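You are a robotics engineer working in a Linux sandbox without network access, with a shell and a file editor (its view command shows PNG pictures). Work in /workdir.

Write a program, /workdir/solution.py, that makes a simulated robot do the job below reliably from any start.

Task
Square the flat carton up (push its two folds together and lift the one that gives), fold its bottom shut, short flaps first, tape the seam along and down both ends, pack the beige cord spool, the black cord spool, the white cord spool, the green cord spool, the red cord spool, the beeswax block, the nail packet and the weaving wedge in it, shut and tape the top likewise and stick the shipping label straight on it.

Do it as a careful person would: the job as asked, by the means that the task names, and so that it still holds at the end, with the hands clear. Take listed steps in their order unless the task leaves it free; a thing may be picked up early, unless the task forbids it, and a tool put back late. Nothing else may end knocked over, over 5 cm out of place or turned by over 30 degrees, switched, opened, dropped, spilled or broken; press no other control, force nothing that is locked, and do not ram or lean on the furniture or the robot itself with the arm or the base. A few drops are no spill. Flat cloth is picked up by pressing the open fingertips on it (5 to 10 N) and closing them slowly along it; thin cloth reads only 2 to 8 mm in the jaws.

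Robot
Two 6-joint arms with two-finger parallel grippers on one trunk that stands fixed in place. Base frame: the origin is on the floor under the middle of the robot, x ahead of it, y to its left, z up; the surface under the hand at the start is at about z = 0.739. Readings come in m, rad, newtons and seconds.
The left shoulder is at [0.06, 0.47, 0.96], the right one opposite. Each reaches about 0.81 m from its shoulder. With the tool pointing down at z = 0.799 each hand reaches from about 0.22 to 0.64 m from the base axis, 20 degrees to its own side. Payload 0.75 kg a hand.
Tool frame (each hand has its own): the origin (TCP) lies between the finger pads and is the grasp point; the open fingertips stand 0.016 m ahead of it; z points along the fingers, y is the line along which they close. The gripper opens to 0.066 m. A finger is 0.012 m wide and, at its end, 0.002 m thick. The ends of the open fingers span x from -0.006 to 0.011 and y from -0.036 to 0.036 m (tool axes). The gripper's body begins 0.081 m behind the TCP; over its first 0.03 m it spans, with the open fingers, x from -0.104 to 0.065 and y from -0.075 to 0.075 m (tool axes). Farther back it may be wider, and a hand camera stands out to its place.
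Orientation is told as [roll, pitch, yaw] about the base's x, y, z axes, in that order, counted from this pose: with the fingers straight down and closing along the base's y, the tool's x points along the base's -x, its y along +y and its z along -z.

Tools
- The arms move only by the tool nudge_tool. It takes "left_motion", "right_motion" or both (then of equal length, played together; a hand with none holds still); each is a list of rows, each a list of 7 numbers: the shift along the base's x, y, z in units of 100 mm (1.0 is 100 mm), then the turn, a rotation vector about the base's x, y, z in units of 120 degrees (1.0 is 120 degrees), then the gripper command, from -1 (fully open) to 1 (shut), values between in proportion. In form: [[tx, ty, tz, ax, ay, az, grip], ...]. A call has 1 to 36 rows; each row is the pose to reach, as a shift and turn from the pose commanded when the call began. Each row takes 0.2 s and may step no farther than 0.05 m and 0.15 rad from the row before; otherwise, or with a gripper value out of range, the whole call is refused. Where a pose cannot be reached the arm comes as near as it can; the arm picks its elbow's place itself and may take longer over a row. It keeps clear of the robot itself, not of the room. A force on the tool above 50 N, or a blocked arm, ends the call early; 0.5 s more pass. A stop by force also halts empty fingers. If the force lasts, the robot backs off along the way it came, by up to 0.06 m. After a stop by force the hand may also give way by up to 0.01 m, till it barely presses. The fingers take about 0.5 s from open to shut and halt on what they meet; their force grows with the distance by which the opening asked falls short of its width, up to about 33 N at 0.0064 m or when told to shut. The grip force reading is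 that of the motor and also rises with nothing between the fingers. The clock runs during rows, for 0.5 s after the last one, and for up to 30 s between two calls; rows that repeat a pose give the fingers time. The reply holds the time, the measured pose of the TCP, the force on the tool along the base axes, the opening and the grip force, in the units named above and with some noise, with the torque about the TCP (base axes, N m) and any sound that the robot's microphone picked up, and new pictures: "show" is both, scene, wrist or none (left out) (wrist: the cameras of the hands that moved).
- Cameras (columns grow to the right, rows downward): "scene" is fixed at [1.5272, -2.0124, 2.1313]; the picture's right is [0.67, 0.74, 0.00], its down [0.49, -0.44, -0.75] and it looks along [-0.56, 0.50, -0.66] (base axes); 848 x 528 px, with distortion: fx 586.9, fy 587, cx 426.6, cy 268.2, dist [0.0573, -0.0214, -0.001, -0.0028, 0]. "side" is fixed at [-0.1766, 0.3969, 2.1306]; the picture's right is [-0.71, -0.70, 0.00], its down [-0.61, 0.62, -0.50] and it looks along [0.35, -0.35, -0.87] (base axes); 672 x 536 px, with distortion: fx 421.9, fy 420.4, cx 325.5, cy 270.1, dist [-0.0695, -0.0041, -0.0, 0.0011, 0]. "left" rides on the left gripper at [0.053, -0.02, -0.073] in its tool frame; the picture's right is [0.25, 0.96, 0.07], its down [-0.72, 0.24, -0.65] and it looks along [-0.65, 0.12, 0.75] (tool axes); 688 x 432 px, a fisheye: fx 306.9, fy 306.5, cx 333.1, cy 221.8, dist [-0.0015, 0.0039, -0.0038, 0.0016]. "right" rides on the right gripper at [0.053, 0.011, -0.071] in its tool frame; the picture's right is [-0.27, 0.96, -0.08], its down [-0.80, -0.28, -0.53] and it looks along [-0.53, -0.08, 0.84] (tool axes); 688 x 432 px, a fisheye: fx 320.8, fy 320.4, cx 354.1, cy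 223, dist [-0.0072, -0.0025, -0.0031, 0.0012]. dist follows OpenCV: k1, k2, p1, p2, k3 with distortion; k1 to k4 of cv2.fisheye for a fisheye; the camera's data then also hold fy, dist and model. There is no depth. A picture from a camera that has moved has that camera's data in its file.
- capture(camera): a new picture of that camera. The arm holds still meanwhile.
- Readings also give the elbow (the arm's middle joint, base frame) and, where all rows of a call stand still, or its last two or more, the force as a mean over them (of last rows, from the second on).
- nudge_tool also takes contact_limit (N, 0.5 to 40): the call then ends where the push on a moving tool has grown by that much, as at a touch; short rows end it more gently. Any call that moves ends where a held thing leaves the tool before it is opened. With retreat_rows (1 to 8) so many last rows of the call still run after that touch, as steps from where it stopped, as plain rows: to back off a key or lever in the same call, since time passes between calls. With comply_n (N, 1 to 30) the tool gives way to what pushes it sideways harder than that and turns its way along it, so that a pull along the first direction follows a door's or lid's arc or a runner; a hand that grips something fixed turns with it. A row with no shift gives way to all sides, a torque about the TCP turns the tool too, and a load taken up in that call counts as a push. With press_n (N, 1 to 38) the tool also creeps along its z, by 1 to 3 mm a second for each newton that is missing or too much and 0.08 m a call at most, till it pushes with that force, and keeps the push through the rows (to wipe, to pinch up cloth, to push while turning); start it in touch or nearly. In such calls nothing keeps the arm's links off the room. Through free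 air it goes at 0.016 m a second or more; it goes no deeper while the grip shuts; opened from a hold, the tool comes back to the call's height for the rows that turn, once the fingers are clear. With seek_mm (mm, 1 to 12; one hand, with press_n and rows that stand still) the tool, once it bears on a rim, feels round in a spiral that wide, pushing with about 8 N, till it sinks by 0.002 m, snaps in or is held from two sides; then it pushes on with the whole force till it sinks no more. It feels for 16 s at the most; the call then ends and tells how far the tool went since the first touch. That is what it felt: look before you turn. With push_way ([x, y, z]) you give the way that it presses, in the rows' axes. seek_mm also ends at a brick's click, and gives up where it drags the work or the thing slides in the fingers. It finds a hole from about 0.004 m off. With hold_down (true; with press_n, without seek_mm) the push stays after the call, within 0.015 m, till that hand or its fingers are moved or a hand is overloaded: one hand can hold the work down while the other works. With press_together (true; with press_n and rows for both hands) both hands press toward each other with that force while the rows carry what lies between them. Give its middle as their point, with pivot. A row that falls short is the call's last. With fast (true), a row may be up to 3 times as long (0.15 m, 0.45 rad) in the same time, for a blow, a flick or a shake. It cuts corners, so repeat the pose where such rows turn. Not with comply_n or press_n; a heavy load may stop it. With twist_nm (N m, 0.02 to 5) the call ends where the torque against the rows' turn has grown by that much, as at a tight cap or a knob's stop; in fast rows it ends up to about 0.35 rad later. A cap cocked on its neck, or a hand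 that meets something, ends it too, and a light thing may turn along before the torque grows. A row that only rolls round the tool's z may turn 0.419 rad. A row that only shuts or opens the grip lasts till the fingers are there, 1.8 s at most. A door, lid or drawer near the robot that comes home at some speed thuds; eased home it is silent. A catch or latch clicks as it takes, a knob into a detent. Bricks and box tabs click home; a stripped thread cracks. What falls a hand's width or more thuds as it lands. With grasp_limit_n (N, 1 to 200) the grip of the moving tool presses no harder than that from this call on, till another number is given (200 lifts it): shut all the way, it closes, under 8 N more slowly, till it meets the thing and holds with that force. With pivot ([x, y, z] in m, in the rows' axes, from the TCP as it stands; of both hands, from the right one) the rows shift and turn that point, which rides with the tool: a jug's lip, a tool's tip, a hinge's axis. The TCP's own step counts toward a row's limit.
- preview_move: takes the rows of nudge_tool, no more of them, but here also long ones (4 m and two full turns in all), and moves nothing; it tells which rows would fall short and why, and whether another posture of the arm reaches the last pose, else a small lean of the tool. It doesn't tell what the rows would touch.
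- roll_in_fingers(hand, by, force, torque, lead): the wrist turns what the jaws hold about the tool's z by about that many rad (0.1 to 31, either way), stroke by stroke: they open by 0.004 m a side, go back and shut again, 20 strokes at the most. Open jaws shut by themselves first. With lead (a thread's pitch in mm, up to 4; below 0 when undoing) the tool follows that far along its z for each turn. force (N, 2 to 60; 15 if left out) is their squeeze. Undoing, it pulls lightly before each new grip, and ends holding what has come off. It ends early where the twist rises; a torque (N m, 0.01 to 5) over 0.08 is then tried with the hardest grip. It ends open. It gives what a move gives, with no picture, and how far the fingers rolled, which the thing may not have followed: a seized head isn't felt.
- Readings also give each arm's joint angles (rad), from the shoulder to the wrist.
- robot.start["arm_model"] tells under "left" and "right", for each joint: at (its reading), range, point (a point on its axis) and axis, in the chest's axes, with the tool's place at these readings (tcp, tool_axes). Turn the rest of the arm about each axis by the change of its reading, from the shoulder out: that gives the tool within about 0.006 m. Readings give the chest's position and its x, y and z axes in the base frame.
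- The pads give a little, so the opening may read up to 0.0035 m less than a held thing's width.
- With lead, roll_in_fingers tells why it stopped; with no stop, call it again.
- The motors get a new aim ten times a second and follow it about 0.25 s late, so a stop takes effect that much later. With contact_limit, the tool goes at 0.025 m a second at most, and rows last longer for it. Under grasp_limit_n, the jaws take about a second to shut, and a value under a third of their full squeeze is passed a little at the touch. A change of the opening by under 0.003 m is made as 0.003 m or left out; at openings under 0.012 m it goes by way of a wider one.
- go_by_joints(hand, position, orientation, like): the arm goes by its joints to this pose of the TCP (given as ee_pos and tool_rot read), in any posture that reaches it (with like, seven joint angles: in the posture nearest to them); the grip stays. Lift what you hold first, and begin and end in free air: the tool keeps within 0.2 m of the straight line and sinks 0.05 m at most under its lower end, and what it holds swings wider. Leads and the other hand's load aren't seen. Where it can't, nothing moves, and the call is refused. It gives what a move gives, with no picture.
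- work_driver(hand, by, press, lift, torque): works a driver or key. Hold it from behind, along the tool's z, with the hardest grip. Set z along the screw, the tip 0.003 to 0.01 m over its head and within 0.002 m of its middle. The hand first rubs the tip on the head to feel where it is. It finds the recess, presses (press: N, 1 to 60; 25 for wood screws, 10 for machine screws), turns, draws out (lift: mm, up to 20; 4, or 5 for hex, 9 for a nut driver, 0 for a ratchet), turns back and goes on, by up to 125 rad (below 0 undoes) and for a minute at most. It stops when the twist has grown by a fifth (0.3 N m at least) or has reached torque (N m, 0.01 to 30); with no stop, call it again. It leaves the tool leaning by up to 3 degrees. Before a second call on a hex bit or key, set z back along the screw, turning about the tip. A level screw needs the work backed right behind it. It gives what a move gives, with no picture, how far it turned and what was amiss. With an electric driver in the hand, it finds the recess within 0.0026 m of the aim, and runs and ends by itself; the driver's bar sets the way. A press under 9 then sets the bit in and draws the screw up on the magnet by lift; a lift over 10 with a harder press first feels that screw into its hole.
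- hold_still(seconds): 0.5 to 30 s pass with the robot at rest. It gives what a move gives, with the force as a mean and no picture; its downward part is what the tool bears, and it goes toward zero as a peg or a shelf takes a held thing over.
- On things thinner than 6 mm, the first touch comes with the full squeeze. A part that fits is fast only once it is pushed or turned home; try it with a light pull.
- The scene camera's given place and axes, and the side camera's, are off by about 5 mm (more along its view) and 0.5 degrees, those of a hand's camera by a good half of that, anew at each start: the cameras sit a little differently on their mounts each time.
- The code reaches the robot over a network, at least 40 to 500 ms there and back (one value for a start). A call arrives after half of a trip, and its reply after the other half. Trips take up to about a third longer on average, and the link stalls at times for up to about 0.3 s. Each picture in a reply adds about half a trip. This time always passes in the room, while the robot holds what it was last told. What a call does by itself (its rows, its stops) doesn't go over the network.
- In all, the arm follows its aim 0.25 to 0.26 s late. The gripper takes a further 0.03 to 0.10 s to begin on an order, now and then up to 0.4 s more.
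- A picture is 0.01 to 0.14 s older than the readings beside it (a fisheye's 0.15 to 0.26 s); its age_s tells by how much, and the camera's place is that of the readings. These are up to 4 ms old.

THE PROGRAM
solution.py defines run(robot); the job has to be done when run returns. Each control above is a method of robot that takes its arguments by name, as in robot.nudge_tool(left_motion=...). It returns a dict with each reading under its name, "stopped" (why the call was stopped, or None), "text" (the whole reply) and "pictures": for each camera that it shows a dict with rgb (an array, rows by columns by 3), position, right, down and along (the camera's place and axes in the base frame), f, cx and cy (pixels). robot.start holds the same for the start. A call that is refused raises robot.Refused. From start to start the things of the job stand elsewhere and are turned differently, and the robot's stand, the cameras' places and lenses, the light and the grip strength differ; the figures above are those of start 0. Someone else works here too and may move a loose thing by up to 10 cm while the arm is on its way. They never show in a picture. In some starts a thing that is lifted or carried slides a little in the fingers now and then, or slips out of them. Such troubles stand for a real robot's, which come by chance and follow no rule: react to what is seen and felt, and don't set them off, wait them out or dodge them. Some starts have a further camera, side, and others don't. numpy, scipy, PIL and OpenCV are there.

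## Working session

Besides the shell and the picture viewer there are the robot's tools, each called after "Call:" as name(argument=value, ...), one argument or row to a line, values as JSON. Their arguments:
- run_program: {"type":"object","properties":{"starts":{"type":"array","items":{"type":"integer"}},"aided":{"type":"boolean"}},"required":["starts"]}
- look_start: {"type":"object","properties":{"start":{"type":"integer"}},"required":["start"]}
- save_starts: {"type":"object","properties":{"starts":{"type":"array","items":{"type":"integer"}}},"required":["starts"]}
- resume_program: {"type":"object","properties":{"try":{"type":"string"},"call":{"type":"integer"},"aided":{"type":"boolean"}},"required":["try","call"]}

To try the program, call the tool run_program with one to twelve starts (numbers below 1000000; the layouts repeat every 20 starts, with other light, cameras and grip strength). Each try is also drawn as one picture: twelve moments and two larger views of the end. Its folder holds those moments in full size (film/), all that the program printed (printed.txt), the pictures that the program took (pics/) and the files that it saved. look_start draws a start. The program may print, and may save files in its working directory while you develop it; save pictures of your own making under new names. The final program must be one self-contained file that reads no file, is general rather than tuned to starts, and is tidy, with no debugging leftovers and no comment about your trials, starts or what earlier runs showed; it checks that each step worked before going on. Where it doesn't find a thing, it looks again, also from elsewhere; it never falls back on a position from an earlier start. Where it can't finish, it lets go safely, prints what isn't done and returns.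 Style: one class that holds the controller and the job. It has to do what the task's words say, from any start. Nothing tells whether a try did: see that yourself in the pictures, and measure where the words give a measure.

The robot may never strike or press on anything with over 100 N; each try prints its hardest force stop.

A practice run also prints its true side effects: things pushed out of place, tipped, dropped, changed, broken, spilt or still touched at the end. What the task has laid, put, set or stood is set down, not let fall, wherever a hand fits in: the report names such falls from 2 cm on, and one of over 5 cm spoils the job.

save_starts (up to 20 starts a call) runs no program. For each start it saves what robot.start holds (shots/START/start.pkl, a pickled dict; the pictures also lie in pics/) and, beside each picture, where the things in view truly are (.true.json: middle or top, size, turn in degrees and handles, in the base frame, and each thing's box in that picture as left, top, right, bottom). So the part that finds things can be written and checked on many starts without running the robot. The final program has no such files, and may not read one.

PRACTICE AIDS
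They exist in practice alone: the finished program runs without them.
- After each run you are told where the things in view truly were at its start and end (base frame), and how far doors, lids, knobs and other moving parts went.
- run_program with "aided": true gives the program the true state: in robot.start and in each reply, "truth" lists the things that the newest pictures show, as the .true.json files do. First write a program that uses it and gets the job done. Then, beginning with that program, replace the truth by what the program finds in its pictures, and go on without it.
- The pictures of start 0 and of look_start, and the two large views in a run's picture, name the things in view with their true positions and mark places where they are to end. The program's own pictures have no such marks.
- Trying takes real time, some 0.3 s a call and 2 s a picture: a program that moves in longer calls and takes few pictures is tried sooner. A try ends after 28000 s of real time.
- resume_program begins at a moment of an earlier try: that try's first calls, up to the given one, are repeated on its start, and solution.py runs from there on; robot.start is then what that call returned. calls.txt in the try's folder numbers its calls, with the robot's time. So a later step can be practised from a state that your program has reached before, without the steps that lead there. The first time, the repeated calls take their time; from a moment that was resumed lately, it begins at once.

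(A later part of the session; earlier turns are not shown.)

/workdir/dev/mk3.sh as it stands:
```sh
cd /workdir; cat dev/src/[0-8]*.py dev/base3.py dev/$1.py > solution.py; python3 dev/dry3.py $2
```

```bash
cd /workdir && cat dev/src/00_head.py dev/src/10_arm.py
```

```text
"""Square up a flat carton, tape its bottom, pack it, tape its top and label it."""
from collections import namedtuple
from contextlib import suppress
from functools import partial
from itertools import product

import cv2
import numpy as np
from scipy.interpolate import interp1d
from scipy.optimize import linear_sum_assignment
from scipy.spatial.transform import Rotation

X, Y, Z = np.eye(3)
DOWN = np.diag([-1.0, 1.0, -1.0])
HANDS = ("left", "right")
SIDE = {"left": 1, "right": -1}
ATTEMPTS = 4

# The arms: link lengths, the upper arm's crank, and the joints' stiffness, sag, friction lag and longest stride.
JOINTS = [0, 1, 3, 4, 5, 6]
UPPER_ARM, FOREARM, HAND, CRANK = 0.306, 0.3, 0.2, 0.1958
STIFFNESS = np.array([78, 230, 280, 56, 130, 30.0])
SAG = np.array([0, 0.0155, 0.0087, 0, 0, 0])
LAG = np.array([0.0026, 0.012, 0.008, 0.004, 0.0055, 0.003])
STRIDE = np.array([0.2, 0.2, 0.2, 0.09, 0.1, 0.2])
OPEN, FAR, REACH, MOST_GIVE = 0.066, 0.63, 0.68, 0.058
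TIP, PAD = np.array([0.003, 0, 0.015]), np.array([0.003, 0, 0.008])
FINGER = np.array([[x, y, z] for xs, ys, z in (((-0.002, 0.008), (0, 0.003), 0.015), ((-0.03, 0.026), (0.008, 0.04), -0.05),
                                               ((-0.035, 0.026), (0.006, 0.05), -0.085)) for x in xs for y in ys])
BODY = np.array([*product((-0.035, 0.02), np.linspace(-0.075, 0.075, 7), (-0.081, -0.11)),
                 *((x, y, z) for x, z in ((0.04, -0.068), (0.066, -0.068), (-0.104, -0.096)) for y in (-0.035, 0, 0.03))])

# Joint angles, the same for either arm, from which the hand's camera looks at the things.
GRID, HUES = 0.002, np.array([[0.7, 0, -0.7], [0, 0.6, 0], [0.34, -0.68, 0.34]]).T
PARK = (0, -0.3, 1.9, 0, 1.3, 0)
CARTON_LOOKS = [(1.63, 0.85, 0.61, -0.66, 1.8, 1.69), (0.69, 0.86, 0.61, 0.43, 1.59, 1.48), (1.08, 0.81, 0.66, -0.33, 1.56, -1.35),
                (1.57, 0.82, 0.93, -0.97, 1.62, -1.33), (0.36, 0.25, 1.78, 0.76, 0.99, -1.6), (0.08, 0.01, 2.22, 1.13, 1.18, -0.35),
                (1.42, 0.04, 2.22, 1.7, -0.72, 1.99), (0.39, 0.11, 2.06, -1.91, -0.74, -1.19)]
TOOL_LOOKS = [(0.8, 0.6, 1.1, -0.8, 1.5, -1.4), (0.3, 0.3, 1.3, 0, 1.3, 0.3), (0.2, 0, 1.8, 0, 1.3, 0.2), (0.1, -0.2, 2, 0, 1.5, 0.1)]
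GOODS_LOOKS = [(-0.7, -0.2, 2, 0.5, 1.2, -2.3), (0.6, 0.4, 1.2, -0.7, 1.4, -2.5), (0.3, -0.1, 1.8, 0, 1.45, 0.3),
               (0.3, -0.4, 2, 0.4, 1.4, 1.7), (-0.1, 0.2, 1.3, 0.6, 1.7, 1.3), (-0.1, -0.1, 1.6, 0.5, 1.3, 2.4)]
BOX_LOOKS = [(0.8, -0.4, 1.8, 0.4, 1, 1.5), (0.2, 0, 1.6, 1.2, 1.3, 1.9)]
WALL_LOOK = (0, 0, 2.1, 1.3, 0.7, 2.5)
TOOL_AREA, GOODS_AREA = ((0.25, 0.78), (-0.6, -0.16)), ((0.24, 0.8), (0.13, 0.62))
FURNITURE = (("table", 0, 0), ("leaflet", 0.79, 0.12), ("stand", 0, 0))

# The carton: half its inner length and width, its board, and its flaps.
HALF_LONG, HALF_SHORT, BOARD, FLAP = 0.12, 0.085, 0.0037, 0.086
WALL, HINGE_STEP, LABEL_ACROSS = 0.101, 0.0045, -0.04

# Where the carton is worked on: the lying tube's right edge; then the standing carton's middle and the direction of its seam.
TUBE_PLACE = (0.39, -0.16)
FOLDING_PLACE, TURNING_PLACE, PACKING_PLACE = ((0.38, -0.02), 118), ((0.388, -0.015), 108), ((0.365, 0.055), 118)
TAPING_PLACES = {"bottom": ((0.39, 0), 145), "top": ((0.38, 0.038), 148)}

# The tape gun, from the point where it is held: x toward the roller, y the way it is drawn, z along the roller.
ROLLER, ROLLER_RADIUS = np.array([0.183, 0.0375, 0]), 0.012
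ROLL, ROLL_RADIUS, HUB_RADIUS, HALF_TAPE = np.array([0.075, -0.029, 0]), 0.056, 0.0378, 0.024
TAPE_START, SEATING_TURN, ROLLER_DRIFT = (-0.166, 0.04, -25), -16, 0.0025
GUN_NOSE, GUN_LOAD = np.array([0.181, 0.048, 0.03]), (4.5, np.array([0.065, -0.01, 0]))

# A handle that twists in the jaws pries them apart: by how much, for how many degrees.
PRYING = (0, 0.003, 0.008, 0.013), (0, 12, 25, 37)

# Where the goods go: along and across the seam, the good that bears this one, and the hand's lean between the flaps.
SLOTS = {"beige cord spool": (-0.08, -0.039, None, -36), "black cord spool": (-0.08, 0.039, None, -36),
         "white cord spool": (0.086, -0.039, None, 27), "green cord spool": (0.086, 0.039, None, 27),
         "red cord spool": (0.02, 0.04, None, 0), "beeswax block": (-0.035, 0.005, None, -18),
         "nail packet": (0.003, -0.04, None, -7), "weaving wedge": (0.002, -0.041, "nail packet", -7)}

# How the goods are taken: the jaws' opening, the pads' height over the table, and the squeeze.
Grasp = namedtuple("Grasp", "gap height squeeze")
GRASPS = {"spool": Grasp(OPEN, 0.026, 20), "block": Grasp(0.056, 0.014, 10), "packet": Grasp(OPEN, 0.016, 5), "wedge": Grasp(0.049, 0.011, 16)}

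# A way point: the tool's point `at` comes to `point`, and pushes there with the force `push`.
Step = namedtuple("Step", "point R at gap push", defaults=(TIP, None, 0 * Z))
View = namedtuple("View", "hand q eye axes lens colour")
Thing = namedtuple("Thing", "kind foot azimuth match")

# How things look from above: size and colour, those of a patch in the middle, and the colour around (log ratios to the table's).
Look = namedtuple("Look", "length width height colour patch patch_colour around", defaults=(0, (0, 0), 0, -0.22))
LOOKS = {"spool": Look(0.052, 0.052, 0.043, (0.34, 0.18, -0.12), (0.009, 0.009), (-0.7, -1.1, -1.6)),
         "block": Look(0.06, 0.036, 0.024, (0.3, 0.12, -0.65), (0.044, 0.017), (0.25, 0.24, 0.2)),
         "packet": Look(0.076, 0.045, 0.03, (0.3, 0.17, -0.05), (0.062, 0.032), (0.37, 0.37, 0.37)),
         "wedge": Look(0.091, 0.033, 0.018, (-0.45, -0.7, -0.9)),
         "handle": Look(0.126, 0.025, 0.04, (0.15, -0.8, -0.85)),
         "label": Look(0.114, 0.076, 0.075, (0.3, 0.3, 0.3), around=-0.5),
         "feeder": Look(0.12, 0.12, 0.075), "roll": Look(0.112, 0.112, 0.058),
         "flat": Look(0.273, 0.414, 0.014), "tube": Look(0.273, 0.29, 0.18), "carton": Look(0.25, 0.18, 0.3),
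         "table": Look(2, 2, 0), "stand": Look(0.4, 1.4, 0.1), "leaflet": Look(0.2, 0.6, 0.35)}
ROUND = ("spool", "roll")

# The cords' colours, as log ratios to the wood of their spools.
CORDS = {"beige cord spool": (-0.68, -0.7, -0.62), "black cord spool": (-1.55, -1.38, -1.1), "white cord spool": (-0.38, -0.25, 0),
         "green cord spool": (-1.22, -0.9, -0.88), "red cord spool": (-0.84, -1.25, -1.05)}


class Trouble(Exception):
    """A step of the job did not work."""


def unit(v):
    v = np.asarray(v, float)
    return v / np.linalg.norm(v, axis=-1, keepdims=True)


def norm(v):
    return np.linalg.norm(v, axis=-1)


def exp_rot(w):
    return cv2.Rodrigues(np.asarray(w, float))[0]


def log_rot(R):
    return Rotation.from_matrix(R).as_rotvec()


def rot(axis, degrees):
    return exp_rot(unit(axis) * np.radians(degrees))


def tool_axes(z, y):
    """Tool axes with the fingers along z, closing as nearly along y as they can."""
    z = unit(z)
    y = unit(y - z * np.dot(y, z))
    return np.stack([np.cross(y, z), y, z], 1)


def heading(azimuth):
    return rot(Z, azimuth) @ X


def pointing(azimuth, pitch, roll=0):
    """Tool axes with the fingers toward azimuth and pitch degrees down; with no roll the camera is underneath."""
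    return rot(Z, azimuth) @ rot(Y, 90 + pitch) @ rot(Z, roll)


def fingertip(side, gap=OPEN):
    return TIP + side * (gap / 2 + 0.001) * Y


def hand_points(step):
    """Points all over the hand at a step."""
    finger = np.linspace(FINGER[:4], FINGER[4:8], 6).reshape(-1, 3) * [1, 0.7, 1] + step.gap / 2 * Y
    return step.point + (np.r_[finger, finger * [1, -1, 1], BODY] - step.at) @ step.R.T


def distances(points, things):
    """How far each of the points is from the nearest of the things; below zero if it is inside one."""
    least = np.ones(points.shape[:-1])
    for thing in things:
        length, width, height = LOOKS[thing.kind][:3]
        local = np.abs((points - thing.foot) @ rot(Z, thing.azimuth))
        beside = norm(local[..., :2]) - length / 2 if thing.kind in ROUND else (local[..., :2] - [length / 2, width / 2]).max(-1)
        least = np.minimum(least, np.maximum(beside, local[..., 2] - height - 0.002))
    return least


def clearance(points, things):
    return distances(points, things).min()


def warmth(colour):
    return (colour[..., 0] - colour[..., 2]) / (colour[..., 0] + colour[..., 2] + 20)


def redness(colour):
    return (colour @ [1, -2, 1]) / (colour.sum(-1) + 30)


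def whiteness(colour):
    return colour.min(-1) / 255


def sample(image, pixels):
    """The picture's values between its pixels; NaN outside of it."""
    found = cv2.remap(image, pixels.reshape(-1, pixels.shape[-2], 2).astype(np.float32), None, cv2.INTER_LINEAR,
                      borderValue=[np.nan] * 4)
    return found.reshape(pixels.shape[:-1] + image.shape[2:])


def through_lens(lens, rays):
    """The fisheye's pixels for rays in the camera's axes."""
    radius = norm(rays[..., :2]) + 1e-9
    angle = np.arctan2(radius, rays[..., 2])
    scale = angle * np.polyval([*lens["dist"][::-1], 1], np.minimum(angle, 1.4) ** 2) / radius
    return rays[..., :2] * scale[..., None] * [lens["f"], lens["fy"]] + [lens["cx"], lens["cy"]]


def template(kind, azimuth):
    """A thing's look on the grid of the views from above, and how much each cell counts."""
    look = LOOKS[kind]
    cells = GRID * np.arange(-40, 41)
    local = np.abs(np.stack(np.meshgrid(cells, cells, indexing="ij"), -1) @ rot(Z, azimuth)[:2, :2])
    body, patch = (norm(local) - size[0] / 2 if kind in ROUND else (local - np.array(size) / 2).max(-1)
                   for size in (look[:2], look.patch))
    picture = np.where(patch[..., None] < 0, look.patch_colour, np.where(body[..., None] < 0, look.colour, look.around))
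    return cv2.GaussianBlur(np.float32(picture @ HUES), (0, 0), 0.8), np.float32(body < 0.01)


def outlines(polygons, count=32):
    """Points round each of the polygons."""
    polygons = np.asarray(polygons, float)
    corner, share = np.divmod((np.arange(count) + 0.5) * polygons.shape[1] / count, 1)
    corner = corner.astype(int)
    return polygons[:, corner - 1] * (1 - share[:, None]) + polygons[:, corner] * share[:, None]


def carton_faces(corner, upper, lower):
    """Both faces of the walls and flaps about the middle of the upper hinges, by the walls' angle and the flaps' angles."""
    across = HALF_SHORT * heading(corner)
    corners = [HALF_LONG * X - across, HALF_LONG * X + across, across - HALF_LONG * X, -across - HALF_LONG * X]
    faces = []
    for k, (a, b) in enumerate(zip(corners, corners[1:] + corners)):
        along, step = unit(b - a), HINGE_STEP * (k % 2 == 0)
        out = np.array([along[1], -along[0], 0])
        panels = [(a - step * Z, b - step * Z, (2 * step - WALL) * Z, out)]
        for hinge, up, angle in ((-step * Z, Z, upper[k]), ((step - WALL) * Z, -Z, lower[k])):
            cos, sin = np.cos(np.radians(angle)), np.sin(np.radians(angle))
            panels.append((a + hinge + 0.0033 * along, b + hinge - 0.0033 * along, FLAP * (cos * up - sin * out), cos * out + sin * up))
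        faces += [np.array([p, q, q + way, p + way]) + depth * normal for p, q, way, normal in panels for depth in (0, BOARD)]
    return outlines(faces)


def gun_faces():
    """The tape gun's red parts: the faces of its handle and the hub of its roll."""
    corners = np.array(list(product((-0.111, 0.015), (-0.0102, 0.0102), (-0.015, 0.015))))
    handle = corners[[[0, 1, 3, 2], [4, 5, 7, 6], [0, 1, 5, 4], [2, 3, 7, 6], [0, 2, 6, 4], [1, 3, 7, 5]]]
    hub = [[ROLL - HALF_TAPE * Z + HUB_RADIUS * heading(first + angle) for angle in range(0, 360, 5)] for first in (0, 3, 6, 9)]
    return np.r_[outlines(handle), outlines(hub)]


def tape_faces():
    """The tape gun's brown parts: the tape round its roller and its roll."""
    return outlines([[centre + radius * heading(angle + turn) + side * HALF_TAPE * Z for turn, side in ((0, -1), (0, 1), (30, 1), (30, -1))]
                     for centre, radius in ((ROLLER, ROLLER_RADIUS), (ROLL, ROLL_RADIUS)) for angle in range(0, 360, 30)])


def kind_of(name):
    return name.split()[-1]


class Box(namedtuple("Box", "rim azimuth")):
    """The standing carton: the middle of its upper hinges, and the direction of its seam."""

    @property
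    def s(self):
        return heading(self.azimuth)

    @property
    def n(self):
        return heading(self.azimuth - 90)

    def point(self, along=0.0, across=0.0, up=0.0):
        return self.rim + along * self.s + across * self.n + up * Z

    def on_flap(self, side, angle, radius, lift=0.004):
        """A point over the flap of the wall that faces `side`, with the flap folded in by `angle`."""
        hinge = self.rim + (HALF_LONG * side - HINGE_STEP * Z if abs(side @ self.s) > 0.5 else HALF_SHORT * side)
        return hinge + rot(np.cross(side, Z), angle) @ (radius * Z + lift * side)


class CartonPacker:
    def __init__(self, robot):
        self.robot = robot
        self.reading = robot.start
        self.table, self.flat, self.box, self.flaps = 0.739, None, None, np.zeros(2)
        self.box_views, self.seen_at = [], None
        self.opening, self.failures = 2, 0
        self.tools, self.goods, self.goods_in_doubt = [], {}, True
        self.held, self.packed = None, []
        self.has_gun, self.gun, self.gun_home = False, np.zeros(6), None
        self.seated_gap, self.twist_way = OPEN, 0
        self.taping, self.taped, self.sounds = False, False, ""
        self.set_up_arms(robot.start)

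    # ------------------------------------------------------------------ kinematics

    def set_up_arms(self, start):
        model = start["arm_model"]
        self.shoulder = {h: np.array(model[h]["point"][1]) + start["chest position"] for h in HANDS}
        self.range = {h: np.array(model[h]["range"])[JOINTS] for h in HANDS}
        self.offset = {h: np.zeros(6) for h in HANDS}
        self.mount = {h: np.zeros(6) for h in HANDS}
        self.aim = {h: self.joints(h) for h in HANDS}
        self.sent = dict(self.aim)
        self.trim = {h: np.zeros(6) for h in HANDS}
        self.lead = {h: np.zeros(6) for h in HANDS}
        self.push = {h: 0 * Z for h in HANDS}
        self.at = {h: TIP for h in HANDS}
        self.gap = {h: OPEN for h in HANDS}
        self.load = {h: (0.0, 0 * Z) for h in HANDS}

    def joints(self, hand):
        return np.array(self.reading[hand + "_joint angles"])[JOINTS] + self.offset[hand]

    def chain(self, hand, q):
        """TCP, tool axes, and a point on and the direction of each joint's axis."""
        mirror = -SIDE[hand]
        waist = exp_rot(mirror * q[0] * Z)
        forearm = waist @ exp_rot((q[1] + q[2]) * Y) @ exp_rot(mirror * q[3] * Z)
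        R = forearm @ exp_rot(q[4] * Y) @ exp_rot(mirror * q[5] * Z)
        shoulder = self.shoulder[hand]
        elbow = shoulder + UPPER_ARM * waist @ [np.sin(q[1] + CRANK), 0, np.cos(q[1] + CRANK)]
        wrist = elbow + FOREARM * forearm[:, 2]
        axes = [mirror * Z, waist[:, 1], waist[:, 1], mirror * forearm[:, 2], forearm[:, 1], mirror * R[:, 2]]
        return wrist + HAND * R[:, 2], R, np.array([shoulder, shoulder, elbow, wrist, wrist, wrist]), np.array(axes)

    def solve(self, hand, p, R, bend):
        """Joint angles for a pose with the wrist bent the given way, or None."""
        mirror = -SIDE[hand]
        d = p - HAND * R[:, 2] - self.shoulder[hand]
        span = norm(d)
        if not 0.1 < span < UPPER_ARM + FOREARM - 0.005:
            return None
        turn = np.arctan2(d[1], d[0])
        slope = np.arccos(d[2] / span)
        upper = slope - np.arccos((UPPER_ARM ** 2 + span ** 2 - FOREARM ** 2) / (2 * UPPER_ARM * span))
        fore = slope + np.arccos((FOREARM ** 2 + span ** 2 - UPPER_ARM ** 2) / (2 * FOREARM * span))
        W = (exp_rot(turn * Z) @ exp_rot(fore * Y)).T @ R
        q = np.array([mirror * turn, upper - CRANK, fore - upper + CRANK,
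                      mirror * np.arctan2(bend * W[1, 2], bend * W[0, 2]), bend * np.arccos(min(W[2, 2], 1)),
                      mirror * np.arctan2(bend * W[2, 1], -bend * W[2, 0])])
        low, high = self.range[hand].T + self.offset[hand]
        return q if np.all((low + 0.02 < q) & (q < high - 0.02)) else None

    def pose(self, hand):
        return self.chain(hand, self.joints(hand))[:2]

    def here(self, hand, shift=0 * Z, **changes):
        """The step that the hand was last sent to, shifted."""
        p, R = self.chain(hand, self.aim[hand])[:2]
        return Step(p + R @ self.at[hand] + shift, R, self.at[hand])._replace(**changes)

    def about_waist(self, hand, step, degrees):
        """A step turned outward by the arm's first joint alone, which keeps its height exactly."""
        turn = rot(Z, SIDE[hand] * degrees)
        return step._replace(point=self.shoulder[hand] + turn @ (step.point - self.shoulder[hand]), R=turn @ step.R)

    def nearest(self, hand, p, R, q):
        """The joint angles for a pose that lie nearest to q."""
        found = [x for x in (self.solve(hand, p, R, bend) for bend in (1, -1)) if x is not None]
        if not found:
            raise Trouble(f"the {hand} arm cannot reach {np.round(p, 3)}")
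        return min(found, key=lambda x: np.abs(x - q).max())

    def shifted(self, hand, q, at, point):
        """Joint angles with the wrist as in q that bring the tool's point `at` to `point`."""
        for _ in range(3):
            p, R, points, axes = self.chain(hand, q)
            rates = np.cross(axes[:3], p + R @ at - points[:3])
            q = q + np.pad(np.linalg.lstsq(rates.T, point - p - R @ at, rcond=0.06)[0], (0, 3))
        return q

    def line(self, hand, q, step):
        """Joint angles along the straight way from q to a step; past a straight wrist, its joints turn evenly."""
        p, R = self.chain(hand, q)[:2]
        start, turn, way = p + R @ step.at, log_rot(step.R @ R.T), [q]
        for k in np.linspace(0, 1, self.rows_needed(hand, q, step, 0.1, 0.5) + 1)[1:]:
            turned = exp_rot(k * turn) @ R
            way.append(self.nearest(hand, start + k * (step.point - start) - turned @ step.at, turned, way[-1]))
        way, end = np.array(way), self.nearest(hand, step.point - step.R @ step.at, step.R, q)
        if np.abs(way[:, 4]).min() < 0.2 and np.abs(end - q)[3:].max() < 1.8:
            return np.array([self.shifted(hand, q + k * (end - q), step.at, start + k * (step.point - start)) for k in np.linspace(0, 1, 13)])
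        if np.abs(np.diff(way, axis=0)).max() > 0.8:
            raise Trouble(f"the {hand} wrist cannot follow the way to {np.round(step.point, 3)}")
        return way

    def rows_needed(self, hand, q, step, speed, spin):
        p, R = self.chain(hand, q)[:2]
        return int(max(norm(step.point - p - R @ step.at) / (0.2 * speed), norm(step.point - step.R @ step.at - p) / 0.03,
                       norm(log_rot(step.R @ R.T)) / (0.2 * spin)) + 1)

    def strides(self, hand, line):
        """The rows that the joints need for a line; stretched out under a load, the shoulder lifts only slowly."""
        lift = -np.diff(np.maximum(line[:, 1], 0.4)).min() * (len(line) - 1) if self.load[hand][0] else 0
        return max(*np.abs(np.diff(line, axis=0)).sum(0) / STRIDE, lift / 0.014) + 1

    def posture(self, hand, steps, bends=(1, -1)):
        """Joint angles for the first step from which the arm follows all the others with the least travel."""
        found = []
        for bend in bends:
            way = [self.aim[hand], self.solve(hand, steps[0].point - steps[0].R @ steps[0].at, steps[0].R, bend)]
            if way[1] is None:
                continue
            try:
                for step in steps[1:]:
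                    way.extend(self.line(hand, way[-1], step))
            except Trouble:
                continue
            found.append((np.abs(np.diff(way[1:], axis=0)).sum() + 0.5 * np.abs(way[1] - way[0]).sum(), way[1]))
        if not found:
            raise Trouble(f"the {hand} arm has no posture for the way from {np.round(steps[0].point, 3)}")
        return min(found, key=lambda choice: choice[0])[1]

    # ------------------------------------------------------------------ motion

    def command(self, hand, q):
        """The pose to ask for, so that the soft joints come to q against friction, load and push."""
        p, R, points, axes = self.chain(hand, q)
        weight, centre = self.load[hand]
        torque = np.cross(axes, p + R @ self.at[hand] - points) @ self.push[hand]
        torque /= max(1, norm(self.chain(hand, q + torque / STIFFNESS)[0] - p) / MOST_GIVE)
        torque += np.cross(axes, p + R @ centre - points)[:, 2] * weight
        self.lead[hand] = np.clip(self.lead[hand] + 3 * (q - self.aim[hand]), -LAG, LAG)
        self.aim[hand] = q
        self.sent[hand] = np.clip(q - self.offset[hand] + self.trim[hand] + self.lead[hand] - SAG + torque / STIFFNESS,
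                                  *self.range[hand].T)
        return self.chain(hand, self.sent[hand])[:2]

    def play(self, ways, **options):
        """Play rows of (joint angles, gap, push, point of push) for one hand or both."""
        for first in range(0, max(map(len, ways.values())), 36):
            motions = {}
            for hand, way in ways.items():
                p0, R0 = self.chain(hand, self.sent[hand])[:2]
                rows = motions[hand + "_motion"] = []
                for q, self.gap[hand], self.push[hand], self.at[hand] in way[first:first + 36]:
                    p, R = self.command(hand, q)
                    rows.append([*(p - p0) * 10, *log_rot(R @ R0.T) / np.radians(120), 1 - 2 * self.gap[hand] / OPEN])
            strides = np.concatenate([np.diff(rows, axis=0, prepend=0) for rows in motions.values()])
            fast = bool(norm(strides[:, :3]).max() > 0.49 or norm(strides[:, 3:6]).max() > 0.071)
            self.reading = self.robot.nudge_tool(**motions, **options, fast=fast)
            self.sounds += self.reading["text"].partition("heard:")[2].partition("\n")[0]
            if self.reading["stopped"] or "out of reach" in self.reading["text"]:
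                for hand in ways:
                    self.aim[hand], self.trim[hand], self.push[hand] = self.joints(hand), np.zeros(6), 0 * Z
                    self.sent[hand] = self.aim[hand] - self.offset[hand]
                raise Trouble(self.reading["stopped"] or "a move fell short")

    def move(self, left=None, right=None, speed=0.05, spin=0.5, hold=0, **options):
        """Straight moves through steps; the hands reach steps of the same number together."""
        steps = {h: s if isinstance(s, list) else [s] for h, s in zip(HANDS, (left, right)) if s is not None}
        ways = {h: [(self.aim[h], self.gap[h], self.push[h], self.at[h])] for h in steps}
        for k in range(max(map(len, steps.values()))):
            goals = {h: s[min(k, len(s) - 1)] for h, s in steps.items()}
            lines = {h: self.line(h, ways[h][-1][0], s) for h, s in goals.items()}
            rows = int(max(max(self.rows_needed(h, lines[h][0], s, speed, spin), norm(s.push - ways[h][-1][2]) / 3 + 1,
                               self.strides(h, lines[h])) for h, s in goals.items()))
            for hand, step in goals.items():
                _, gap, push, _ = ways[hand][-1]
                along = interp1d(np.linspace(0, 1, len(lines[hand])), lines[hand], axis=0)
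                ways[hand] += [(along(k), gap if step.gap is None else step.gap, push + k * (step.push - push), step.at)
                               for k in np.linspace(0, 1, rows + 1)[1:]]
        self.play({h: way[1:] + way[-1:] * hold for h, way in ways.items()}, **options)

    def hop(self, hand, q):
        """A short move by the joints, if the arm agrees to it, after which the commanded pose is known exactly."""
        before, self.trim[hand], self.push[hand] = self.sent[hand], np.zeros(6), 0 * Z
        p, R = self.command(hand, q)
        try:
            self.reading = self.robot.go_by_joints(hand=hand, position=list(p), like=list(np.insert(self.sent[hand], 2, 0)),
                                                   orientation=list(Rotation.from_matrix(R @ DOWN).as_euler("xyz")))
        except self.robot.Refused:
            self.sent[hand] = before; log('HOP REFUSED')

    def park(self, hand):
        if not np.allclose(self.aim[hand], PARK):
            self.swing(hand, np.array(PARK))
            self.hop(hand, self.aim[hand])

    def swing(self, hand, q):
        """Move all joints evenly to q, with the shoulder raised on the way as far as it takes to clear the things."""
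        def way(lift, rows):
            return [start + k * (q - start) - lift * np.sin(np.pi * k) * np.eye(6)[1] for k in np.linspace(0, 1, rows + 1)]

        def room(lift):
            steps = [Step(*self.chain(hand, angles)[:2], 0 * Z, self.gap[hand]) for angles in way(lift, 16)]
            return sum(min(clearance(hand_points(step), self.obstacles()), 0.025) for step in steps) - 0.01 * lift

        start, self.trim[hand] = self.aim[hand], np.zeros(6)
        lift = max((0, 0.1, 0.2, 0.35, 0.5), key=room)
        poses = [self.chain(hand, angles) for angles in way(lift, 10)]
        paces = [max(norm(a[0] - b[0]) / 0.035, norm(log_rot(a[1] @ b[1].T)) / 0.11) for a, b in zip(poses, poses[1:])]
        rows = int(max(10 * max(paces), *np.abs(q - start) / STRIDE) + 1)
        self.play({hand: [(angles, self.gap[hand], 0 * Z, self.at[hand]) for angles in way(lift, rows)[1:]]})

    def ready(self, hand, steps, bends=(1, -1)):
        """Swing through free air to the first of the steps."""
        self.at[hand] = steps[0].at
        if steps[0].gap is not None:
            self.gap[hand] = steps[0].gap
        self.swing(hand, self.posture(hand, steps, bends))

    def ready_both(self, pairs):
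        for k, hand in enumerate(HANDS):
            self.ready(hand, [pair[k] for pair in pairs])

    def both(self, pairs, **options):
        self.move(left=[pair[0] for pair in pairs], right=[pair[1] for pair in pairs], **options)

    def level(self, hand):
        """Take out, by the shoulder, the error in height that friction has left."""
        for _ in range(12):
            error = self.miss(hand)[2]
            if abs(error) < 0.0008:
                return
            self.trim[hand] = self.trim[hand] + np.copysign(max(2 * abs(error), 0.003), error) * np.eye(6)[1]
            self.grip(hand, self.gap[hand], hold=1)

    def miss(self, hand):
        """How far the hand's working point is from where it was sent."""
        p, R = self.pose(hand)
        return p + R @ self.at[hand] - self.here(hand).point

    def grip(self, hand, gap, hold=3, **options):
        self.play({hand: [(self.aim[hand], gap, self.push[hand], self.at[hand])] * hold}, **options)
        return self.reading[hand + "_finger_gap"]
```

```bash
cd /workdir && cat dev/src/20_vision.py dev/src/80_job.py; cat dev/fz.sh dev/r.sh dev/f19.py
```

```text
    # ------------------------------------------------------------------ seeing

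    def view(self, hand, fingers=(1, -1)):
        """A picture of the hand's camera, with NaN where the fingers or the lens's rim hide the room."""
        self.reading = self.robot.hold_still(seconds=0.6)
        lens = dict(self.robot.capture(camera=hand)["pictures"][hand])
        q = self.joints(hand) - self.offset[hand]
        p, R = self.chain(hand, q)[:2]
        eye, axes = (lens["position"] - p) @ R, R.T @ np.array([lens["right"], lens["down"], lens["along"]]).T
        colour = cv2.GaussianBlur(np.float32(lens.pop("rgb")), (0, 0), 0.7)
        rows, columns = colour.shape[:2]
        shown = cv2.circle(np.zeros((rows, columns), np.uint8), (int(lens["cx"]), int(lens["cy"])), int(0.48 * columns), 1, -1)
        for side in fingers:
            finger = (FINGER + self.reading[hand + "_finger_gap"] / 2 * Y) * [1, side, 1]
            edges = outlines(list(product(finger, finger)), 24).reshape(-1, 3)
            cv2.fillConvexPoly(shown, cv2.convexHull(np.int32(through_lens(lens, (np.r_[finger, edges] - eye) @ axes))), 0)
        colour[cv2.erode(shown, np.ones((13, 13))) == 0] = np.nan
        return View(hand, q, eye, axes, lens, colour)

    def look(self, hand, postures):
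        """Views from some postures, which move aside and upward with each failure."""
        views, self.gap[hand] = [], OPEN
        for q in postures:
            self.swing(hand, q + np.array([0.06 * np.sin(2 * self.failures), -0.025 * self.failures, 0, 0, 0, 0]))
            views.append(self.view(hand))
        return views

    def camera(self, view):
        p, R = self.chain(view.hand, view.q + self.offset[view.hand])[:2]
        return p + R @ (view.eye + self.mount[view.hand][:3]), R @ exp_rot(self.mount[view.hand][3:]) @ view.axes

    def project(self, view, points):
        eye, axes = self.camera(view)
        return through_lens(view.lens, (points - eye) @ axes)

    def from_above(self, views, area, height):
        """A grid on the table, and the colours against the table's that most of the views show at a height over it."""
        xs, ys = (np.arange(low - 0.08, high + 0.08, GRID) for low, high in area)
        points = np.stack(np.meshgrid(xs, ys, [self.table + height], indexing="ij"), -1)[:, :, 0]
        colours = np.ma.masked_invalid([np.log(sample(view.colour, self.project(view, points)) + 8) for view in views])
        for colour in colours:
            shown = colour[::3, ::3].compressed().reshape(-1, 3)
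            coolest = shown[np.argsort(shown[:, 0] - shown[:, 2])[:len(shown) // 2]]
            colour -= np.median(coolest, 0) if len(coolest) else 0
        return points - height * Z, np.float32(np.ma.median(colours, 0).filled(0) @ HUES)

    def spot(self, views, kind, area, count=1, taken=(), doubt=lambda kind, feet: 0):
        """The places in an area, apart from those taken, that look most like a kind of thing."""
        grid, picture = self.from_above(views, area, LOOKS[kind].height)
        picture[distances(grid, taken) < 0.006] = np.full(3, LOOKS[kind].around) @ HUES
        feet, azimuths = grid[40:-40, 40:-40], [0] if kind in ROUND else range(-90, 90, 5)
        matches = np.nan_to_num([[cv2.matchTemplate(picture, look, way, mask=mask) for way in (cv2.TM_CCOEFF_NORMED, cv2.TM_CCORR_NORMED)]
                                 for look, mask in (template(kind, azimuth) for azimuth in azimuths)], posinf=0, neginf=0).min(1)
        matches -= doubt(kind, feet)
        things = []
        for _ in range(count):
            matches[:, distances(feet, [*taken, *things]) < 0.012] = -1
            turn, row, column = np.unravel_index(matches.argmax(), matches.shape)
            things.append(Thing(kind, feet[row, column], azimuths[turn], matches[turn, row, column]))
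        return things

    def edges(self, image, pixels, reach):
        """Which points of the outlines lie on their silhouette, its normals there, and how far out the picture falls off."""
        inside = np.zeros(image.shape, np.float32)
        for outline in np.int32(16 * pixels):
            cv2.fillPoly(inside, [outline], 1, shift=4)
        normals = unit((np.roll(pixels, 1, 1) - np.roll(pixels, -1, 1))[..., ::-1] * [1, -1] + 1e-9)
        facing = sample(inside, pixels - 2 * normals) - sample(inside, pixels + 2 * normals) + 0 * sample(image, pixels)
        used = np.abs(facing) > 0.8
        normals = normals[used] * np.sign(facing[used])[:, None]
        if not used.any():
            return used, normals, np.zeros(0)
        steps = np.linspace(-reach, reach, 41)
        inner, outer = (sample(image, pixels[used][:, None] + normals[:, None] * (steps + side * max(1, reach / 15))[:, None])
                        for side in (-1, 1))
        fall = np.nan_to_num(inner - outer) * (1 - 0.3 * (steps / reach) ** 2)
        return used, normals, np.where(fall.max(1) > 0.04, steps[fall.argmax(1)], np.inf)

    def fit(self, views, feature, shape, guess, spread, reach):
        """The numbers with which shape's silhouette matches the views, and the share of the silhouette that matches."""
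        guess, spread = np.array(guess, float), np.array(spread, float)
        images = [np.float32(feature(view.colour)) for view in views]
        x = np.zeros(len(guess))
        for window in np.r_[np.geomspace(reach, 4, int(3 * np.log(reach)) - 1), 4]:
            drawn = []
            for change in np.r_[1e-3 * np.eye(len(x)), [0 * x]]:
                points = shape(guess + spread * (x + change))
                drawn.append([self.project(view, points) for view in views])
            slopes, misses = [], []
            for image, pixels in zip(images, np.swapaxes(drawn, 0, 1)):
                used, normals, miss = self.edges(image, pixels[-1], window)
                slopes.append(((pixels[:-1, used] - pixels[-1, used]) * normals).sum(-1).T / 1e-3)
                misses.append(miss)
            slopes, misses = np.concatenate(slopes), np.minimum(np.concatenate(misses), 1e6)
            step = 0 * x
            for scale in (1, 0.5, 0.3):
                weighted = slopes.T / (1 + ((misses - slopes @ step) / (scale * window)) ** 2) / (4 + 0.5 * window) ** 2
                step = np.linalg.solve(weighted @ slopes + np.eye(len(x)), weighted @ misses - x)
            x += step
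        shape(guess + spread * x)
        return guess + spread * x, np.sum(np.abs(misses) < 3) / (len(misses) + 10)

    def lying_carton(self, x, y, z, yaw, opening):
        """The carton on its front wall, whose middle is at x and y, opened by an angle."""
        R = rot(Z, yaw) @ np.array([Y, Z, X]).T
        faces = carton_faces(180 - opening, [0] * 4, [0] * 4) + HALF_SHORT * heading(180 - opening) + [0, BOARD, WALL / 2]
        return faces @ R.T + [x, y, z]

    def calibrate(self, views):
        """Find the flat carton, and with it the table's height and what the joints and cameras are off by."""
        def shape(x):
            for hand, errors in zip(HANDS, x[4:].reshape(2, 12)):
                self.offset[hand], self.mount[hand] = errors[:6], errors[6:]
            return self.lying_carton(*x[:4], 2)

        spread = np.r_[0.1, 0.1, 0.01, 20, np.tile(np.repeat([0.025, 0.06, 0.004, 0.005], 3), 2)]
        found, match = self.fit(views, warmth, shape, np.r_[0.44, 0.1, 0.739, 0, np.zeros(24)], spread, 80)
        self.table = found[2]
        return found[:4], match

    def find_tools(self, views):
        """The label and the gun's handle, with the feeder and the roll of tape that belong to them."""
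        label, handle = (self.spot(views, kind, TOOL_AREA)[0] for kind in ("label", "handle"))
        return [label, handle, label._replace(kind="feeder", foot=label.foot + 0.026 * heading(label.azimuth)),
                handle._replace(kind="roll", foot=handle.foot + rot(Z, handle.azimuth) @ [0.127, 0.023, 0])]

    def cord_colour(self, views, spool):
        """The colour of a spool's cord against its wood, from the views that see it from the side."""
        cords, woods = [], []
        for view in sorted(views, key=lambda view: unit(self.camera(view)[0] - spool.foot)[2]):
            toward = self.camera(view)[0] - spool.foot
            ring = np.array([rot(Z, angle) @ unit(toward * [1, 1, 0]) for angle in range(-40, 41, 10)])
            points = spool.foot + np.array([0.021 * ring + 0.013 * Z, 0.016 * ring + LOOKS["spool"].height * Z])
            cord, wood = np.log(sample(view.colour, self.project(view, points)) + 8)
            woods.extend(wood[np.isfinite(wood[:, 0])])
            if np.isfinite(cord).all() and (not cords or norm(toward[:2]) > 0.3 * toward[2]):
                cords.append(np.median(cord, 0))
        return np.median(cords, 0) - np.median(woods, 0) if cords and woods else np.full(3, -0.8)

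    def stretch(self, points):
        """How far out from the left shoulder points lie."""
        return norm((points - self.shoulder["left"])[..., :2])

    def find_goods(self, views):
        """Find the goods that are still on the table; they are likelier within reach, and near where they were last seen."""
        def doubt(kind, feet):
            before = [self.goods[name] for name in names if name in self.goods and kind_of(name) == kind]
            return 0.1 * (self.stretch(feet) > REACH) + 0.15 * bool(before) * (distances(feet, before) > 0.1)

        goods, names = {}, [name for name in SLOTS if name not in self.packed]
        for view in views if self.box else ():
            for face in np.int32(self.project(view, self.standing_carton([*self.box.rim[:2], self.box.azimuth, 90, 0, 0, 0, 0]))):
                cv2.fillPoly(view.colour, [face], [np.nan] * 3)
        cords = [name for name in names if name in CORDS]
        if cords:
            spools = self.spot(views, "spool", GOODS_AREA, len(cords), self.carton(), doubt)
            misfit = [norm((self.cord_colour(views, spool) - [CORDS[name] for name in cords]) @ HUES * [1, 0.4, 2]) ** 2 for spool in spools]
            goods = {cords[k]: spool for spool, k in zip(spools, linear_sum_assignment(misfit)[1])}
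        for name in names[len(cords):]:
            goods[name], = self.spot(views, kind_of(name), GOODS_AREA, 1, [*self.carton(), *goods.values()], doubt)
        self.goods, self.goods_in_doubt = goods, False

    def survey(self):
        views = {}
        for hand in HANDS:
            self.hop(hand, self.aim[hand])
        self.park("left")
        for hand, further in (("right", TOOL_LOOKS), ("left", GOODS_LOOKS)):
            views[hand] = self.look(hand, CARTON_LOOKS), self.look(hand, further)
            self.park(hand)
        self.flat, match = self.calibrate(views["left"][0] + views["right"][0]); log('cal', self.flat, match)
        self.aim = {hand: self.joints(hand) for hand in HANDS}
        if match < 0.55:
            raise Trouble("the flat carton is not to be seen")
        self.tools = self.find_tools(views["right"][1])
        self.find_goods(views["left"][1])

    def bottom_is_up(self):
        return self.box.rim[2] > self.table + WALL + FLAP / 2

    def standing_carton(self, x):
        """The standing carton, by its place, its seam's direction, its walls' angle and its upper flaps' angles."""
        lower = 0 if self.bottom_is_up() else 90
        return carton_faces(x[3], x[4:], [lower] * 4) @ rot(Z, x[2]).T + [*x[:2], self.box.rim[2]]

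    def find_box(self, hands=HANDS):
        """Find the standing carton, and how far its upper long flaps are folded."""
        views = [view for hand in hands for view in self.look(hand, BOX_LOOKS)]
        guess, spread = [*self.box.rim[:2], self.box.azimuth, 90], [0.05, 0.05, 15, 8] + [15] * 4
        found, match = max((self.fit(views, warmth, self.standing_carton, guess + 2 * flaps, spread, reach)
                            for flaps in ([0, 0], [75, 0], [86, 46], [90, 90]) for reach in (25, 70)), key=lambda choice: choice[1]); log('box', found.round(3).tolist(), round(match, 2)); self.dbg()
        if match < 0.4:
            raise Trouble("the carton is not to be seen")
        self.box, self.flaps = Box(np.array([*found[:2], self.box.rim[2]]), found[2]), found[5::2]
        self.box_views, self.seen_at = views, self.reading["time"]

    def carton(self):
        """The room that the carton takes, as a list of things."""
        if self.box:
            top = FLAP * np.cos(np.radians(self.flaps.min()))
            return [Thing("carton", self.box.point(up=top - LOOKS["carton"].height), self.box.azimuth, 1)]
        if self.flat is None:
            return []
        middle = self.flat[:3] - HALF_SHORT * heading(self.opening)[0] * heading(self.flat[3] + 90)
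        return [Thing("tube" if self.opening > 25 else "flat", middle, self.flat[3], 1)]

    def obstacles(self):
        furniture = [Thing(kind, np.array([x, y, self.table]), 0, 1) for kind, x, y in FURNITURE]
        return furniture + self.tools + [*self.goods.values()] + self.carton()

    # ------------------------------------------------------------------ the job

    def withdraw(self):
        """Put down what the hands hold and take them clear of the work."""
        with suppress(Trouble, self.robot.Refused):
            self.move(**{hand: self.here(hand, self.miss(hand)) for hand in HANDS})
        for hand in HANDS:
            self.hop(hand, self.joints(hand))
        if self.held:
            self.put_back()
        if self.taping:
            self.lift_gun()
        if self.has_gun:
            self.return_gun()
        for hand in HANDS:
            self.grip(hand, max(self.gap[hand], min(OPEN, self.reading[hand + "_finger_gap"] + 0.012)))
            with suppress(Trouble):
                self.move(**{hand: self.here(hand, 0.05 * Z - 0.04 * self.here(hand).R[:, 2])})
            self.park(hand)
        self.goods_in_doubt = True

    def attempt(self, step):
        for self.failures in range(ATTEMPTS):
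            try:
                if self.failures:
                    self.withdraw()
                step()
                return True
            except (Trouble, self.robot.Refused) as trouble:
                self.note(trouble)
        with suppress(Trouble, self.robot.Refused):
            self.withdraw()
        return False

    def steps(self):
        return [("find the things", self.survey), ("square the carton up", self.square_up), ("fold the bottom", self.fold),
                ("tape the bottom", partial(self.tape, "bottom")), ("turn the carton over", self.turn_over),
                *((f"pack the {name}", partial(self.pack, name)) for name in SLOTS),
                ("fold the top", self.fold), ("tape the top", partial(self.tape, "top")), ("stick the label on", self.label)]

    def work(self):
        steps = self.steps()
        while steps and self.attempt(steps[0][1]):
            del steps[0]
        if steps:
            print("Not done:", ", ".join(name for name, _ in steps))
python3 /workdir/dev/fuzz.py ${1:-0} ${2:-20} > /tmp/fz.txt 2>&1; head -2 /tmp/fz.txt | cut -c1-300; grep -E '::|Error' /tmp/fz.txt | cut -c1-200
# r.sh run : troubles, tapes and label of each start
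date +%H:%M; for f in /workdir/runs/$1_*/log.txt; do echo $f | sed 's/.*_start//; s/.log.txt//'; grep -E 'TROUBLE|FAIL|^on |heard' $f | sed -E "s/[(),']//g; s/; the commanded.*//; s/the readings are.*//" | cut -c1-170; done; python3 /workdir/dev/tc.py "$1*" | sed -E 's/.*\]\] //' | awk '{printf "%s:%s ",$1,$NF}'; echo
def exp(b):
    if not b.dry: b.go()
```

```bash
cd /workdir && sed -i "s/s=re.sub(r'; (log\\\\(|/s=re.sub(r'; (log\\\\(|log\\\\.__dict__|/" dev/final.py && grep -n "re.sub(r'; " dev/final.py && sh dev/mk3.sh f19 0 | tail -3 && sh dev/fz.sh
```

```text
8:s=re.sub(r'; (log\(|log\.__dict__|self\.(dbg|troll|inbox|tlabel)\().*','',s)
dry END 0
```

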